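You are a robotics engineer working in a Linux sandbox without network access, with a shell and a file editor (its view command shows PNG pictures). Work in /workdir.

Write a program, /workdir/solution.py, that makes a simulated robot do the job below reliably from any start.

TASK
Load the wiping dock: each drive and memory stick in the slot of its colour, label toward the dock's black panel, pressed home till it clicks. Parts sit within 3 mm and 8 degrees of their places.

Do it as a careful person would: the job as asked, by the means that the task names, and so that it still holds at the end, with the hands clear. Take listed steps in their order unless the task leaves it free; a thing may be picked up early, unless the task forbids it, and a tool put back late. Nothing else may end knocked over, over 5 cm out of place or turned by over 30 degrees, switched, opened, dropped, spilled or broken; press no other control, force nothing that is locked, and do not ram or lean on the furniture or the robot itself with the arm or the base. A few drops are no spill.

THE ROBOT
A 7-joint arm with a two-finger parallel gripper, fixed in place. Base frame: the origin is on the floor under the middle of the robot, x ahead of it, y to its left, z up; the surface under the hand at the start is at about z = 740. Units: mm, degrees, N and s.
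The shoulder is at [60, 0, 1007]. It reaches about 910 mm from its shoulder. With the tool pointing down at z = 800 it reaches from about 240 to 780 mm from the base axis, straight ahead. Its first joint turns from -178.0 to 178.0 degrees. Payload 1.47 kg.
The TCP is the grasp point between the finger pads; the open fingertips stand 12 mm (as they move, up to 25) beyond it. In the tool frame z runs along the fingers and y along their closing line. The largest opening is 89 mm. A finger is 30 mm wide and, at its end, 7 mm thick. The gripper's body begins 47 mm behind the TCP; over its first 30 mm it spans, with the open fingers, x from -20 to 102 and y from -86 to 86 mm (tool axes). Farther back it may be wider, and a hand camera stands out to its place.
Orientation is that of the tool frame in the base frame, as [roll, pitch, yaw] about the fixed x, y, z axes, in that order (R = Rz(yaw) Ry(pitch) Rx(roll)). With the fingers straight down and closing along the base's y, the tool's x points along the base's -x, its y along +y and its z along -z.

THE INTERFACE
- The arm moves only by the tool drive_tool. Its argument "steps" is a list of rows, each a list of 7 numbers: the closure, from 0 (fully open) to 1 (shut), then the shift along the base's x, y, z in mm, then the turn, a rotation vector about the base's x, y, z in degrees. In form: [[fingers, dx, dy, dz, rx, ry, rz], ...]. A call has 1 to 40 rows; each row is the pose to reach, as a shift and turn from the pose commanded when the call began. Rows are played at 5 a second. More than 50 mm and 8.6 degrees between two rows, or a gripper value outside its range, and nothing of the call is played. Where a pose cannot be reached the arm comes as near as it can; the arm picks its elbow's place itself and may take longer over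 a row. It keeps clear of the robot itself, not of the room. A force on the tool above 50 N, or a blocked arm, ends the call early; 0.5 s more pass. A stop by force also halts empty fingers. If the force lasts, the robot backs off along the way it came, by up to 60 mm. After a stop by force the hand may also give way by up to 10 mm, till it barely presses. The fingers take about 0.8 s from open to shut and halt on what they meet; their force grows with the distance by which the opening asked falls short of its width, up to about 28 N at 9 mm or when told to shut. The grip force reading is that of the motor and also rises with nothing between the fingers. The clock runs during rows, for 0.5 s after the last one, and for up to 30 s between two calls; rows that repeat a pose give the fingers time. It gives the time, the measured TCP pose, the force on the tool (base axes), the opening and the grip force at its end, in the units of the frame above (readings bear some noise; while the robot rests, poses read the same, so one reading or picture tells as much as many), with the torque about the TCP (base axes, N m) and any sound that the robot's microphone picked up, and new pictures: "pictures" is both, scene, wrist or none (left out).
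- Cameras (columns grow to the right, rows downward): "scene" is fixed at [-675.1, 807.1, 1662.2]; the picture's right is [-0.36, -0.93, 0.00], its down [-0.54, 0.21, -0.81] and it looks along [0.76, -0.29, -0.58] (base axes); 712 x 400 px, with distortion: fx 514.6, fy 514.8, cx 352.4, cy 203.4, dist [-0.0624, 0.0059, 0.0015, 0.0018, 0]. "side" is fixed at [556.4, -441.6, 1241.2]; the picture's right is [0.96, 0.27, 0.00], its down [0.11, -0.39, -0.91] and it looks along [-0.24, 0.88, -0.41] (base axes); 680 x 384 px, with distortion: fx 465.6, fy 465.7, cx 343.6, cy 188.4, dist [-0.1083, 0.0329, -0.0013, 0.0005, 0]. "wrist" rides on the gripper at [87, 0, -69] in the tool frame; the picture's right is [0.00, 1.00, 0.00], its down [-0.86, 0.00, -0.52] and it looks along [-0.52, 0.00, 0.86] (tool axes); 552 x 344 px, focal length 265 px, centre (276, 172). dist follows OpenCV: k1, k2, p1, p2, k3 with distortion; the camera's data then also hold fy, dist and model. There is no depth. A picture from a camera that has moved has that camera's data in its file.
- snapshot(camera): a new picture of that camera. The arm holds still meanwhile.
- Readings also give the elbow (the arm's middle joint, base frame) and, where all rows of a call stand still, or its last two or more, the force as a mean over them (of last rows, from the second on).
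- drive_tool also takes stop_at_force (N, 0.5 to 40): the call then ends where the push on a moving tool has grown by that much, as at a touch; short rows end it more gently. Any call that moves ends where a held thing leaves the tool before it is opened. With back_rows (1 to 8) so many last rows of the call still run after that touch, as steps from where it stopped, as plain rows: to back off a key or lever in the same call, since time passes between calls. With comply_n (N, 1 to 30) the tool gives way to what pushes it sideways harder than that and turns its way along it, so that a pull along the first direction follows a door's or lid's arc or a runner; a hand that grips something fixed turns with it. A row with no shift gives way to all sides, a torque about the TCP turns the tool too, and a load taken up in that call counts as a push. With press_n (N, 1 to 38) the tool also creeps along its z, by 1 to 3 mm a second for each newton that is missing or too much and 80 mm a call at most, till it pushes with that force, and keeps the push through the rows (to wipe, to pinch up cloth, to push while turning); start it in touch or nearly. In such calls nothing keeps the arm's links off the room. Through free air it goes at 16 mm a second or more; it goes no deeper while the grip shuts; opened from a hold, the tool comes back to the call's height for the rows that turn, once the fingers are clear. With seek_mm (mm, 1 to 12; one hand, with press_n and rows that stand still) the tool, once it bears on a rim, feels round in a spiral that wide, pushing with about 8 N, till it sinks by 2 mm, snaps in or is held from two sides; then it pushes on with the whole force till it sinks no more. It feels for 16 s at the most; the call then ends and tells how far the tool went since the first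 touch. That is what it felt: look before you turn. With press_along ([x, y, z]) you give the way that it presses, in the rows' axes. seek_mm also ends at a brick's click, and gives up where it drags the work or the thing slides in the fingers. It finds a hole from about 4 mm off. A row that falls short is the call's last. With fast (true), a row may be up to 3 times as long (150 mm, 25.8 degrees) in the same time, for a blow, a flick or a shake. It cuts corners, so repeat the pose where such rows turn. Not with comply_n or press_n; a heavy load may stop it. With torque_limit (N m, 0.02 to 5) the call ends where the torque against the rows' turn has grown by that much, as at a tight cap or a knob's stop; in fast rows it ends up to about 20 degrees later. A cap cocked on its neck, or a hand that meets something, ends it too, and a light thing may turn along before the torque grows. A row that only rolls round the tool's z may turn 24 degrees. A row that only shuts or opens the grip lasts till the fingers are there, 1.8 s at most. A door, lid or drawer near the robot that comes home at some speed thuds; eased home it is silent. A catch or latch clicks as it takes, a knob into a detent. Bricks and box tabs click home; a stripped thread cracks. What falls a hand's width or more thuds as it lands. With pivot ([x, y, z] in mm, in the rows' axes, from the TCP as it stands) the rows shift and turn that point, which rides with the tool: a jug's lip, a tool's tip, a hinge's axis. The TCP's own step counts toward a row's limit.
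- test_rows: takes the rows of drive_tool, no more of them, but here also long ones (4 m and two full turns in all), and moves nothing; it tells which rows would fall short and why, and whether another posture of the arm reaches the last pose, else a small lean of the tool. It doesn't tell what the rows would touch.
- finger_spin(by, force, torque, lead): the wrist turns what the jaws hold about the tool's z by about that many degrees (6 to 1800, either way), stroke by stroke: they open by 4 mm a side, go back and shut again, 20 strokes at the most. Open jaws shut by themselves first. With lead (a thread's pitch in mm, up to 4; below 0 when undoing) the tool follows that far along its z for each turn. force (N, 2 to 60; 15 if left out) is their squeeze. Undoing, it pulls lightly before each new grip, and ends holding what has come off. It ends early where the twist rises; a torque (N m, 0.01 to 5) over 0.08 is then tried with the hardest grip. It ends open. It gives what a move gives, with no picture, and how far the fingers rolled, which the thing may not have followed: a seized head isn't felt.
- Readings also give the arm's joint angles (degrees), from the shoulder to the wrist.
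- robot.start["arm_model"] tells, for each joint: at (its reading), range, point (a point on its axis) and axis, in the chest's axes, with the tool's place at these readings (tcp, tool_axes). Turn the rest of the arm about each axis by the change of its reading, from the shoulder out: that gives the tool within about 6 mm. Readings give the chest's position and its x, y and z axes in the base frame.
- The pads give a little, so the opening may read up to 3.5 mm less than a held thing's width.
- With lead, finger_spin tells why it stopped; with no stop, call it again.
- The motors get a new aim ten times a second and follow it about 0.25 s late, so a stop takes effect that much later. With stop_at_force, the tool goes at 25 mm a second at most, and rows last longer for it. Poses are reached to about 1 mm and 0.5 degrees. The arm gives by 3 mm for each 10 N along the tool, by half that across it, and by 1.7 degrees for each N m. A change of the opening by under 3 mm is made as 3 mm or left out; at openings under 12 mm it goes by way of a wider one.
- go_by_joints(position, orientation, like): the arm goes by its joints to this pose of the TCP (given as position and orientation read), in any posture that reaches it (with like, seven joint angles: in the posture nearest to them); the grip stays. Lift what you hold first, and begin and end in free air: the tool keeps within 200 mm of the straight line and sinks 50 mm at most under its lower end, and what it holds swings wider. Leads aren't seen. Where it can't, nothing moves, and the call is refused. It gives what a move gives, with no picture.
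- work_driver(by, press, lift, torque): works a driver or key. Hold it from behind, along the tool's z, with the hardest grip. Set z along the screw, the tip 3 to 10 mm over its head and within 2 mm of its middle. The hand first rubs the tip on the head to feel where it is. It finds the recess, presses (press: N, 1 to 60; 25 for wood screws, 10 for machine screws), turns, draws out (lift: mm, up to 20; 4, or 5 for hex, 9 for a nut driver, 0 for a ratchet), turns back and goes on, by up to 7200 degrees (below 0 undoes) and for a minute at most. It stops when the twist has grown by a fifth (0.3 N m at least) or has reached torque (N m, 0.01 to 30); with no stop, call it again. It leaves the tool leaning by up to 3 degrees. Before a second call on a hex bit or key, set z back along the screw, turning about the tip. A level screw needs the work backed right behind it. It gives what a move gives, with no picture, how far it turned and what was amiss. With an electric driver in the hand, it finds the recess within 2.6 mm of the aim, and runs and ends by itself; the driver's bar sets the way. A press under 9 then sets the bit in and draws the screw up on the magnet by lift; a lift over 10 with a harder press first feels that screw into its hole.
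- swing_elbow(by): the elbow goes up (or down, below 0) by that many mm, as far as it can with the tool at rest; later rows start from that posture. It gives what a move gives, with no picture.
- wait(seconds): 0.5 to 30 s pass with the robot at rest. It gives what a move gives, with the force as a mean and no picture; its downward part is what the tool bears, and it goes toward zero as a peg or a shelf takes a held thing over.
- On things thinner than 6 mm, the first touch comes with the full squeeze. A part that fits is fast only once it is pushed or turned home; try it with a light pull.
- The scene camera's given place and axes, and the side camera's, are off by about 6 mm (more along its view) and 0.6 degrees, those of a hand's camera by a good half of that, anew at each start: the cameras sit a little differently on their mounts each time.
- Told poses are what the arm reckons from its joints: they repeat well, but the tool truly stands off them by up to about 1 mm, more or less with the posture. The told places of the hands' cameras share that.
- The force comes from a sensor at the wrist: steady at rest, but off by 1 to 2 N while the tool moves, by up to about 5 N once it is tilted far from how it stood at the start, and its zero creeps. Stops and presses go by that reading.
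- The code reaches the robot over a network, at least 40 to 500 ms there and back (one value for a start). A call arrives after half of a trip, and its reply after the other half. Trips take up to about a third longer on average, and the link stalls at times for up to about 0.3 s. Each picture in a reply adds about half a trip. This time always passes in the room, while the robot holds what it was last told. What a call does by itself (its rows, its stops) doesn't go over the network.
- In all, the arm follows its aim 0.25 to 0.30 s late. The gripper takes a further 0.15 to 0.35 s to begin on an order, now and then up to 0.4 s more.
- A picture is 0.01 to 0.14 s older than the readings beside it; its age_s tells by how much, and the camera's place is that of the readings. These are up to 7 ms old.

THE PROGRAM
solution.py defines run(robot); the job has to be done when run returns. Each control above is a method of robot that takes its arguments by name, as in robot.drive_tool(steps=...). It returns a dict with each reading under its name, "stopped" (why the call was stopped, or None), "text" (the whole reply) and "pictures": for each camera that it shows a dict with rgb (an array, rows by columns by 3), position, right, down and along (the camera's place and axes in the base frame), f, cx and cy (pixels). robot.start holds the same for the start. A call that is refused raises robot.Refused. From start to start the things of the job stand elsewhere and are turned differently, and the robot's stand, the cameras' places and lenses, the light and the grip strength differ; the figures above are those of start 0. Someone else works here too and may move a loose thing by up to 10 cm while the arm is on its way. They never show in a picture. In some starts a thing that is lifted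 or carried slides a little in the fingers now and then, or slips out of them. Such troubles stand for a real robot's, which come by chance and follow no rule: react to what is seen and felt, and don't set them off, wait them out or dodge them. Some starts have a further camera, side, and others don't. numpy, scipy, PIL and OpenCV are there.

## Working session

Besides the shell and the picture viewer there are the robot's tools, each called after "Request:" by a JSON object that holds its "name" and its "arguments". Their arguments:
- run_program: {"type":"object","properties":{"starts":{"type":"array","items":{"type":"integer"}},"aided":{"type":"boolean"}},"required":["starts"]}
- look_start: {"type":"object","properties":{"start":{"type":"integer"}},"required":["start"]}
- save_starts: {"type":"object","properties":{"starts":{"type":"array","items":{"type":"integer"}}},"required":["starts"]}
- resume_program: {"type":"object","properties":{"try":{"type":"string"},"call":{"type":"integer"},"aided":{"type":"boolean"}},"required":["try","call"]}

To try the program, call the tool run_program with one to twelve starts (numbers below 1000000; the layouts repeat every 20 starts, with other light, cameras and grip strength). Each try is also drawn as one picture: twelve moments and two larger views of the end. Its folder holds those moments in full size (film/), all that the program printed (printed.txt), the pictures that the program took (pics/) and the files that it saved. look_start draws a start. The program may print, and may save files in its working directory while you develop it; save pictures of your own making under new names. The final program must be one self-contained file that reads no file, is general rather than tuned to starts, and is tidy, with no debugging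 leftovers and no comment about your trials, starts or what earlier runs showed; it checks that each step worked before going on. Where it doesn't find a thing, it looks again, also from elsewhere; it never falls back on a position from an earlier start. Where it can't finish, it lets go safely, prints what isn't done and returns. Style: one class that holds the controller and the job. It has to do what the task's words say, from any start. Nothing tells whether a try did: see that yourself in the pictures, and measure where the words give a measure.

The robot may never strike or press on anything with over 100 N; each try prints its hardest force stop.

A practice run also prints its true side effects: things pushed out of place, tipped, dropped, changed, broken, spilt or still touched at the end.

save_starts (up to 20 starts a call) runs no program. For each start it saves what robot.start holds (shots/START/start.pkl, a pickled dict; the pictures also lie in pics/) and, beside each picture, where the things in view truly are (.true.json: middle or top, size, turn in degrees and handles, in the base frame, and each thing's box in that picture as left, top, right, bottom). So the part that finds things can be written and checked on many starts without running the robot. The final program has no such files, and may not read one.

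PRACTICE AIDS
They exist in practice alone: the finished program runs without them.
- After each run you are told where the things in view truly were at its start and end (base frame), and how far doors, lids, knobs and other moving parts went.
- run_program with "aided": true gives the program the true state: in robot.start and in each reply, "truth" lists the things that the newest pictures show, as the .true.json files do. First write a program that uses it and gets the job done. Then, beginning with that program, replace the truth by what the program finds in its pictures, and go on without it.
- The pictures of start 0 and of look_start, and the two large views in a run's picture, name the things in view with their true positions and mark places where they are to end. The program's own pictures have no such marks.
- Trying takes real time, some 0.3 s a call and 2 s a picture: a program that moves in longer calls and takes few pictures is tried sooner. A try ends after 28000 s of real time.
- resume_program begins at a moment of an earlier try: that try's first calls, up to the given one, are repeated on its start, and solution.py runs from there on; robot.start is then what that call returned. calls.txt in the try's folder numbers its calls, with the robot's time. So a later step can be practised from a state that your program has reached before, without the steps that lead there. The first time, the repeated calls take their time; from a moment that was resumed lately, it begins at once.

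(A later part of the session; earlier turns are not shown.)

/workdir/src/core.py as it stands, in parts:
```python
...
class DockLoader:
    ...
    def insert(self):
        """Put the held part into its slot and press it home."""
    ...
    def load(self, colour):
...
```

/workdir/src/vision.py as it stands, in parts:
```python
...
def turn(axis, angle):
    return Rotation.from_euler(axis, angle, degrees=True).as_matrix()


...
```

```bash
cd /workdir && cat src/dev.py && cat sh.py lg.sh tr.sh held.py && ls runs && ls shots | head -30
```

```text
# ======== development hooks (not in the final file)
import pickle, sys, time
_LOG=open('log.txt','w'); _SH=[]; _ST=dict(truth=None,job=None,t=0)
np.set_printoptions(linewidth=250,suppress=True,precision=2)
def _log(*a): print(*a,file=_LOG,flush=True)
def _stack():
    f=sys._getframe(2); n=[]
    while f:
        if f.f_code.co_name not in('w','drive','look','look_from','<listcomp>','run','<genexpr>','<module>','load') and f.f_globals is globals(): n.append(f.f_code.co_name)
        f=f.f_back
    return '/'.join(n[::-1])
class _Proxy:
    def __init__(s,r): s.r=r; s.start=r.start; s.Refused=r.Refused; s.n=0
    def __getattr__(s,name):
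        def w(**kw):
            o=getattr(s.r,name)(**kw); s.n+=1; j=_ST['job']
            if name=='snapshot':
                _SH.append(dict(tag=_stack(),n=s.n,pic=o['pictures'].get('wrist'),truth=o.get('truth'),opening=j.opening,mount=j.mount,white=j.white,dock=j.dock,held=j.held and dict(colour=j.held.colour,grip=j.held.grip.copy(),taken=j.held.taken.copy(),flip=j.held.flip),colour=_ST.get('colour'),loaded=list(j.inserted),pose=j.pose.copy()))
                x=''
                if j.held and o.get('truth'):
                    x=[(t['centre'],t['yaw'],t['tilt'],t['foot_top_z']) for t in o['truth'] if t['name']==j.held.kind.name and np.hypot(*(np.array(t['centre'][:2])-j.pose[:2]))<22]
                _log(s.n,'SNAP',len(_SH)-1,_stack(),x)
            elif 'position' in o:
                ex=[l for l in o['text'].split('\n') if l.split(':')[0] not in ('t','position','orientation','wrist_force','torque','opening','gripper_force','joint angles','elbow','chest position','chest axes',"joints allow a turn about the tool's z of",'mean force')]
                _log(s.n,o['t'],_stack(),len(kw.get('steps',[])),o['position'],o['orientation'],'F',o['wrist_force'],'T',o['torque'],'op',o['opening'],o['gripper_force'],'J',[round(a) for a in o['joint angles'][::2]],o['stopped'] or '',[e[:90] for e in ex] or ''); _ST['t']=o['t']
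            return o
        return w
def _short(r):
    if isinstance(r,Record): return {k:(np.round(v,2) if isinstance(v,(float,np.ndarray)) else v) for k,v in vars(r).items() if k not in('pixels','misses')}
    return r
def _trace(name):
    f=globals()[name]
    def w(*a,**k):
        t=time.time(); r=f(*a,**k); _log('   >',name,[x for x in a if isinstance(x,str)],_short(r),'%.1fs'%(time.time()-t)); return r
    globals()[name]=w
for _n in ('search_dock','fit_dock','find_standing','label_evidence','fit_held','find_lying'):
    if _n in globals(): _trace(_n)
_load=DockLoader.load
def _load2(s,c,*a):
    _ST['colour']=c; _log('=====',c)
    try: return _load(s,c,*a)
    except Trouble as e: _log('TROUBLE',c,e); raise
DockLoader.load=_load2
_Trouble_init=Trouble.__init__
def run(robot):
    j=_ST['job']=DockLoader(_Proxy(robot))
    if 'DEV_SETUP' in globals(): DEV_SETUP(j)
    try: j.run()
    finally:
        pickle.dump(_SH,open('shots.pkl','wb')); print('t',_ST['t'],'calls',j.robot.n)
import sys,pickle,time,glob; sys.path.insert(0,'src')
from vision import *
from mont import mont
np.set_printoptions(linewidth=200,suppress=True,precision=2)
TC=['red','blue','green','orange','yellow','purple','pink','teal']
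def shots(run,start): return pickle.load(open(f'runs/{run:03d}_start{start}/shots.pkl','rb'))
def bgr(s): return np.ascontiguousarray(s['pic']['rgb'][:,:,::-1])
def view(s): return make_view(s['pic'],s['opening'],s['mount'],s['white'])
#!/bin/sh
# lg.sh run start from to
awk -v a=$3 -v b=$4 '$1+0==$1 {n=$1} n>=a && n<=b' runs/$1_start$2/log.txt | sed 's/work\///; s/_load2\///; s/np.float[0-9]*//g; s/np.int64//g; s/array//g; s/, / /g; s/\.0\b//g; s/ T \[[^]]*\]//; s/  */ /g' | cut -c1-${5:-190}
#!/bin/sh
# tr.sh run start pattern before after : log lines round the first match
f=runs/$1_start$2/log.txt; n=$(grep -n -m1 "$3" $f | cut -d: -f1)
sed -n "$((n-$4)),$((n+$5))p" $f | sed 's/work\///; s/_load2\///; s/np.float[0-9]*//g; s/np.int64//g; s/array//g; s/, / /g; s/\.0\b//g; s/ T \[[^]]*\]//; s/ J \[[^]]*\]//; s/.mount.: ([^)]*)//; s/  */ /g' | cut -c1-${6:-170}
from sh import *
from multiprocessing import Pool
def truth_of(s):
    k=SLOTS[s['held']['colour']][0]
    T=[t for t in (s['truth'] or []) if t['name']==k.name and np.hypot(*(np.array(t['centre'][:2])-s['pose'][:2]))<25 and abs(t['centre'][2]-s['pose'][2])<110]
    return T[0] if T else None
def test(a):
    name,s=a; c=s['held']['colour']; k=SLOTS[c][0]; v=view(s); t=truth_of(s); g0=s['held'].get('taken',s['held']['grip'])
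    f=fit_held(v,c,g0); ax,o=held_frame(v,f.grip); cen=o-ax[:,2]*k.height/2
    e=(cen-t['centre'])@ax if t else np.zeros(3); tl=np.degrees(np.arccos(ax[2,2]))
    im=cv2.resize(bgr(s)[60:344,196:356],None,fx=3,fy=3,interpolation=cv2.INTER_CUBIC)
    for p in f.pixels.reshape(-1,2): cv2.circle(im,tuple(((p-[196,60]+.5)*3).astype(int)),1,(0,255,255),-1)
    cv2.putText(im,name,(5,25),0,0.9,(0,0,255),2)
    return Record(name=name,c=c,k=k.name,tag=s['tag'].split('/')[-1],d=f.grip-g0,t0=g0[3],e=e,et=tl-(t['tilt'] if t else 0),tt=t and t['tilt'],f=f,im=im)
def show(r): print(r.name,r.c,r.tag,'d',r.d.round(1),'t0',r.t0,'err',r.e.round(1),'tilt %s %+.1f'%(r.tt,r.et),'sc %.2f b %.2f'%(r.f.score,r.f.bias))
if __name__=='__main__':
    J=[]
    for run in sys.argv[1:]:
      for d in sorted(glob.glob(f'runs/{run}_start*')):
        S=pickle.load(open(d+'/shots.pkl','rb'))
        for i,s in enumerate(S):
            if s['held'] and s['tag'].split('/')[-1]!='pick' and S[i-1]['tag'].split('/')[-1]!='enter' and truth_of(s) and not '007_start2' in d: J.append((d[5:8]+'/'+d.split('start')[1]+'/'+str(i),s))
    t=time.time(); R=Pool(8).map(test,J); print(len(R),time.time()-t)
    bad=[r for r in R if abs(r.e[0])>2 or abs(r.e[2])>3 or abs(r.et)>2]
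    for k in (STICK,LAPTOP,DESKTOP):
      for tag in sorted({r.tag for r in R}):
        G=[r for r in R if r.k==k.name and r.tag==tag and not any(r is b for b in bad)]
        if G: print(k.name,tag,len(G),'err',np.mean([r.e for r in G],0),np.std([r.e for r in G],0),'d',np.median([r.d for r in G],0),'sd tilt %.2f'%np.std([r.et for r in G]),'sc %.2f b %.2f'%(min(r.f.score for r in G),np.mean([r.f.bias for r in G])),np.mean([r.f.misses for r in G],0).round(1))
    for r in bad[:24]: show(r)
    print('bad',len(bad))
    big=[r for r in R if abs(r.d[2])>10 or abs(r.d[3])>6]
    mont('pics/a.png',[r.im for r in (bad+big)[:12]],6,0.6)
002_start3
003_start0
004_start0
004_start1
004_start13
004_start16
004_start17
004_start2
004_start3
004_start4
004_start5
004_start9
005_start0
006_start0
006_start1
007_start2
007_start3
007_start4
007_start5
007_start6
007_start7
008_start10
008_start2
008_start3
008_start4
008_start7
008_start8
009_start10
009_start11
009_start12
009_start13
009_start14
009_start15
009_start16
009_start18
009_start19
009_start2
0
1
10
11
12
13
14
15
16
17
18
19
2
3
4
5
6
7
8
9
```

View /workdir/start0/pics/000_scene.png

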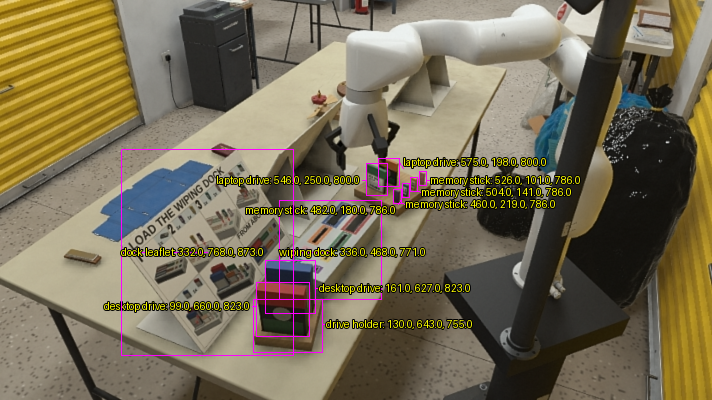

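```bash
cd /workdir && cat lay.py mont.py lab.py slips.py && ls pics runs/009_start14 runs/009_start14/film && python - <<'E'
import json,glob
f=sorted(glob.glob('shots/0/pics/*.true.json'))[0]
d=json.load(open(f))
print(f)
for t in (d if isinstance(d,list) else d.get('things',d)): print(t)
E
```

```text
import json,glob,numpy as np,cv2
from sh import *
ims=[]
for k in range(20):
    T=[]
    for f in glob.glob(f'shots/{k}/pics/*.true.json'):
        x=json.load(open(f)); x=x if isinstance(x,list) else x['things']
        T+=[t for t in x if not any(t['centre']==u['centre'] for u in T)]
    im=np.full((330,330,3),255,np.uint8); P=lambda p:(np.array([p[...,0]+150,950-p[...,1]]).T*0.3).round().astype(np.int32)
    for t in T:
        c=placed([[a*t['size'][0]/2,b*t['size'][1]/2,0] for a,b in((1,1),(1,-1),(-1,-1),(-1,1))],np.array([*t['centre'],t['yaw']]))
        cv2.polylines(im,[P(c)],True,(0,0,255) if 'leaf' in t['name'] else (0,0,0),1)
    cv2.circle(im,tuple(P(np.array([60,0]))),5,(255,0,0),-1); cv2.putText(im,str(k),(5,20),0,.7,(255,0,0),2); ims.append(im)
mont('pics/a.png',ims,5,1.0)
import sys,cv2,numpy as np
def mont(out,files,cols=2,scale=1.7,rot=False):
    ims=[]
    for f in files:
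        im=cv2.imread(f) if isinstance(f,str) else f
        if rot: im=im[::-1,::-1]
        im=cv2.resize(im,None,fx=scale,fy=scale,interpolation=cv2.INTER_CUBIC)
        if isinstance(f,str): cv2.putText(im,f.split('/')[-1],(5,20),0,0.6,(0,255,255),2)
        ims.append(im)
    h=max(i.shape[0] for i in ims); w=max(i.shape[1] for i in ims)
    ims=[cv2.copyMakeBorder(i,0,h-i.shape[0],0,w-i.shape[1],0) for i in ims]
    while len(ims)%cols: ims.append(np.zeros_like(ims[0]))
    cv2.imwrite(out,np.vstack([np.hstack(ims[k:k+cols]) for k in range(0,len(ims),cols)]))
if __name__=='__main__':
    mont(sys.argv[1],sys.argv[5:],int(sys.argv[2]),float(sys.argv[3]),sys.argv[4]=='r')
from sh import *
def face(v,c,pose,side,sc=3):
    k=SLOTS[c][0]; H=k.stand-30
    xs=np.linspace(-k.width/2-3,k.width/2+3,int(70)); zs=np.linspace(3,-H-3,100)
    P=np.stack([*np.meshgrid(xs,zs)],-1); P=np.stack([P[...,0],np.full(P.shape[:2],side*k.thick/2),P[...,1]],-1)
    return sample(v.rgb,project(v,placed(P,pose)))[:,:,::-1].clip(0,255).astype(np.uint8)
ims=[]
for st in (0,1):
    S=shots(6,st); done=set()
    L=[i for i,s in enumerate(S) if s['tag'].endswith('locate')]
    for a,b in zip(L[::2],L[1::2]):
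        c=S[a]['colour']; V=[view(S[a]),view(S[b])]
        g=(V[0].tool_place+V[1].tool_place)/2
        f=find_standing(V,c,740,g,80)
        if not f or c in done or np.linalg.norm(f.pose[:2]-g[:2]-50*level(f.pose[3])[:2])>20: continue
        done.add(c); print(st,c,a,f.pose,round(f.share,2),round(f.fill,2),round(label_evidence(V,c,f.pose),2))
        for side in (-1,1):
            n=side*level(f.pose[3]+90); v=max(V,key=lambda v:(v.place-f.pose[:3])@n)
            ims.append(face(v,c,f.pose,side))
mont('pics/a.png',ims,8,3)
from held import *
for run in sys.argv[1:]:
  for d in sorted(glob.glob(f'runs/{run}_start*'),key=lambda d:int(d.split('start')[1])):
    S=pickle.load(open(d+'/shots.pkl','rb')); out=[]; cur=None
    for i,s in enumerate(S):
        if not s['held']: continue
        t=truth_of(s); k=SLOTS[s['held']['colour']][0]; tag=s['tag'].split('/')[-2]; g0=s['held']['taken']
        if tag=='lift': cur=[s['held']['colour'][:3]+':']; out.append(cur)
        if len(cur)<4 and t:
            sl=s['pose'][2]-t['centre'][2]-k.height/2-g0[2]; dx=(np.array(t['centre'][:2])-s['pose'][:2])@level(s['pose'][3])[:2]
            tl=abs(t['tilt']-abs(s['pose'][4]-g0[3]))
            cur.append('%d'%round(sl)+('/%d,%.0f'%(t['tilt'],dx) if t['tilt']>1 or abs(dx)>2.5 else ''))
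    print(d.split('/')[1],*[' '.join(c) for c in out],sep=' | ')
pics:
a.png
b.png
lap.png
ov_scene_0.png
ov_scene_12.png
ov_scene_18.png
ov_scene_6.png
ov_side_0.png
ov_side_12.png
ov_side_18.png
ov_side_6.png
ov_wrist_0.png
ov_wrist_12.png
ov_wrist_18.png
ov_wrist_6.png

runs/009_start14:
calls.txt
film
film.png
log.txt
pics
printed.txt
shots.pkl
solution.py

runs/009_start14/film:
00_0s.png
01_46s.png
02_77s.png
03_116s.png
04_170s.png
05_240s.png
06_305s.png
07_424s.png
08_586s.png
09_761s.png
10_845s.png
11_976s.png
shots/0/pics/000_scene.true.json
{'name': 'wiping dock', 'centre': [336.0, 468.0, 771.0], 'size': [320.0, 140.0, 62.0], 'yaw': 132.0, 'tilt': 0, 'foot_top_z': [740.0, 802.0], 'box': [279, 200, 381, 299]}
{'name': 'desktop drive', 'centre': [99.0, 660.0, 823.0], 'size': [102.0, 26.0, 147.0], 'yaw': 62.0, 'tilt': 0, 'foot_top_z': [750.0, 897.0], 'box': [256, 282, 309, 336]}
{'name': 'desktop drive', 'centre': [161.0, 627.0, 823.0], 'size': [102.0, 26.0, 147.0], 'yaw': -118.0, 'tilt': 0, 'foot_top_z': [750.0, 897.0], 'box': [265, 260, 315, 313]}
{'name': 'laptop drive', 'centre': [546.0, 250.0, 800.0], 'size': [70.0, 10.0, 100.0], 'yaw': -151.0, 'tilt': 0, 'foot_top_z': [750.0, 850.0], 'box': [366, 163, 387, 195]}
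{'name': 'laptop drive', 'centre': [575.0, 198.0, 800.0], 'size': [70.0, 10.0, 100.0], 'yaw': 29.0, 'tilt': 0, 'foot_top_z': [750.0, 850.0], 'box': [378, 158, 399, 186]}
{'name': 'memory stick', 'centre': [504.0, 141.0, 786.0], 'size': [19.0, 9.0, 56.0], 'yaw': -151.0, 'tilt': 0, 'foot_top_z': [758.0, 814.0], 'box': [410, 177, 417, 191]}
{'name': 'memory stick', 'centre': [460.0, 219.0, 786.0], 'size': [19.0, 9.0, 56.0], 'yaw': 29.0, 'tilt': 0, 'foot_top_z': [758.0, 814.0], 'box': [393, 189, 401, 203]}
{'name': 'memory stick', 'centre': [526.0, 101.0, 786.0], 'size': [19.0, 9.0, 56.0], 'yaw': 29.0, 'tilt': 0, 'foot_top_z': [758.0, 814.0], 'box': [419, 171, 426, 185]}
{'name': 'memory stick', 'centre': [482.0, 180.0, 786.0], 'size': [19.0, 9.0, 56.0], 'yaw': -151.0, 'tilt': 0, 'foot_top_z': [758.0, 814.0], 'box': [402, 183, 409, 197]}
{'name': 'drive holder', 'centre': [130.0, 643.0, 755.0], 'size': [130.0, 130.0, 30.0], 'yaw': -28.0, 'tilt': 0, 'foot_top_z': [740.0, 770.0], 'box': [253, 299, 322, 352]}
{'name': 'dock leaflet', 'centre': [332.0, 768.0, 873.0], 'size': [420.0, 193.0, 265.0], 'yaw': -43.0, 'tilt': 0, 'foot_top_z': [740.0, 1005.0], 'box': [121, 149, 293, 355]}
```

```bash
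cd /workdir && for d in runs/00[789]_start*; do grep -H -B1 "TROUBLE" $d/log.txt | grep -v '^--' | sed 's/runs\///; s/\/log.txt//; s/work\///; s/_load2\///; s/ T \[[^]]*\]//; s/ J \[[^]]*\]//; s/ F \[[^]]*\]//; s/, / /g' | cut -c1-150 | paste - - | grep -E "slipped|come out" | cut -c1-210; done; python lay.py; python - <<'E'
import pickle
s=pickle.load(open('/workdir/shots/0/start.pkl','rb'))
for j in s['arm_model']['joints'] if 'joints' in s['arm_model'] else [s['arm_model']]: print(j)
print([k for k in s['arm_model']] if isinstance(s['arm_model'],dict) else '')
E
```

```text
008_start2-99 191.1 lift/set_down/let_go/move 9 [580.9 201.8 1085.5] [-179.5 -13.9 53.8] op 18.0 0.1  	008_start2:TROUBLE yellow it did not come out of its holder
008_start3-103 187.1 carry/move 3 [463.8 452.4 1085.0] [179.9 -13.1 149.6] op 0.0 22.6 stopped in row 3: the held thing left the tool; the commanded p	008_start3:TROUBLE yellow it slipped out of the fingers
009_start11-257 418.4 lift/set_down/let_go/move 8 [570.2 288.3 1084.9] [-180.0 -13.9 34.3] op 19.6 0.0  	009_start11:TROUBLE green it did not come out of its holder
009_start12-343 610.3 lift/set_down/let_go/move 7 [137.0 561.3 1085.2] [179.8 -14.2 26.1] op 35.6 0.0  	009_start12:TROUBLE blue it did not come out of its holder
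009_start13-349 545.3 lift/set_down/let_go/move 7 [37.7 701.1 1083.9] [179.6 -16.2 80.2] op 35.7 0.2  	009_start13:TROUBLE red it did not come out of its holder
009_start14-92 162.9 carry/move 17 [434.5 242.3 1085.1] [-179.9 -13.9 120.9] op 0.0 22.7 stopped in row 12: the held thing left the tool; the commande	009_start14:TROUBLE yellow it slipped out of the fingers
009_start16-408 645.5 lift/set_down/let_go/move 7 [94.1 696.8 1085.1] [-180.0 -27.9 30.2] op 35.6 0.0  	009_start16:TROUBLE red it did not come out of its holder
009_start2-349 618.4 lift/move 8 [93.7 677.7 1040.3] [179.8 -9.6 43.2] op 0.0 22.8 stopped in row 5: the held thing left the tool; the commanded pose 	009_start2:TROUBLE red it slipped out of the fingers
{'at': [64.59, -3.27, 0.99, 102.52, 0.1, 80.72, -114.44], 'range': [[-175.0, 175.0], [-116.0, 118.0], [-175.0, 175.0], [-3.0, 181.0], [-175.0, 175.0], [-95.0, 178.0], [-175.0, 175.0]], 'point': [[60.0, 0.0, 0.0], [60.0, 0.0, 0.0], [52.8, -15.1, 292.5], [74.5, 32.6, 295.5], [219.4, 351.8, 317.0], [219.4, 351.8, 317.0], [250.8, 421.0, 220.0]], 'axis': [[0.0, 0.0, 1.0], [-0.9033, 0.4291, 0.0], [-0.0245, -0.0516, 0.9984], [-0.9105, 0.4135, -0.001], [0.4083, 0.8986, -0.1606], [-0.9104, 0.4137, 0.0008], [-0.0004, 0.0009, -1.0]], 'slides': [False, False, False, False, False, False, False], 'tcp': [250.7, 421.2, 70.2], 'tool_axes': [[-1.0, 0.0, 0.0004], [0.0, 1.0, 0.0009], [-0.0004, 0.0009, -1.0]]}
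['at', 'range', 'point', 'axis', 'slides', 'tcp', 'tool_axes']
```

View /workdir/pics/a.png

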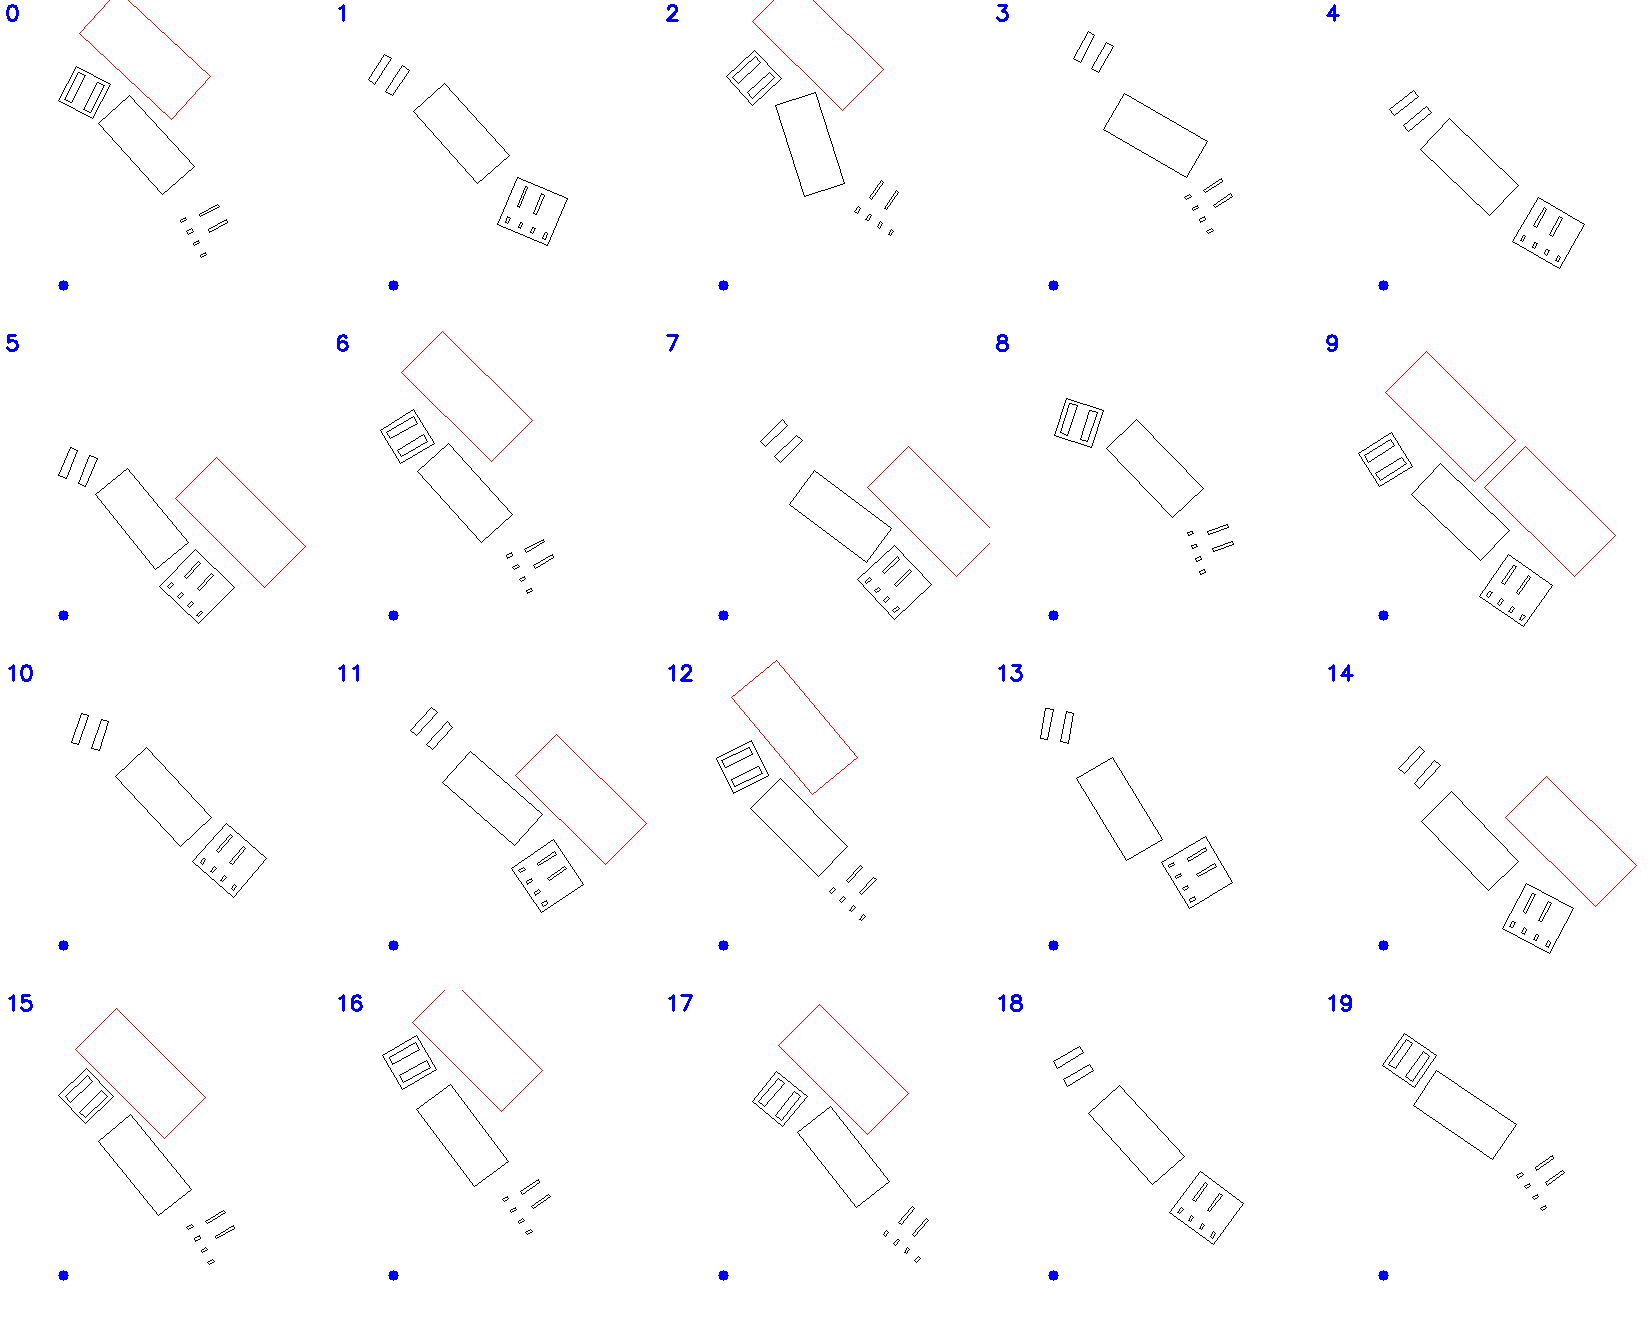

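```bash
cd /workdir && cp -r src src_v2 && python - <<'E'
import json,glob,numpy as np,sys
sys.path.insert(0,'src')
from vision import *
np.set_printoptions(precision=1,suppress=True,linewidth=200)
for k in (1,4,13,0,8):
    T=[]
    for f in glob.glob(f'shots/{k}/pics/*.true.json'):
        x=json.load(open(f)); x=x if isinstance(x,list) else x['things']
        T+=[t for t in x if not any(t['centre']==u['centre'] for u in T)]
    for h in T:
        if 'holder' in h['name']:
            print(k,h['size'],[ (t['name'][:3],*((np.array(t['centre'])-h['centre'])@turn('z',h['yaw']))[:2].round().astype(int).tolist()) for t in T if t is not h and np.hypot(*(np.array(t['centre'])-h['centre'])[:2])<120])
E
```

```text
1 [180.0, 170.0, 30.0] [('lap', -50, 30), ('lap', 10, 29), ('mem', 25, -60), ('mem', -65, -60), ('mem', 71, -60), ('mem', -19, -60)]
4 [180.0, 170.0, 30.0] [('lap', -50, 30), ('lap', 10, 30), ('mem', 26, -60), ('mem', -64, -60), ('mem', 71, -59), ('mem', -20, -60)]
13 [180.0, 170.0, 30.0] [('lap', -51, 30), ('lap', 10, 30), ('mem', 25, -59), ('mem', -65, -60), ('mem', 70, -60), ('mem', -21, -60)]
0 [130.0, 130.0, 30.0] [('des', -35, 0), ('des', 35, 0)]
8 [130.0, 130.0, 30.0] [('des', -35, 1), ('des', 35, 0)]
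```

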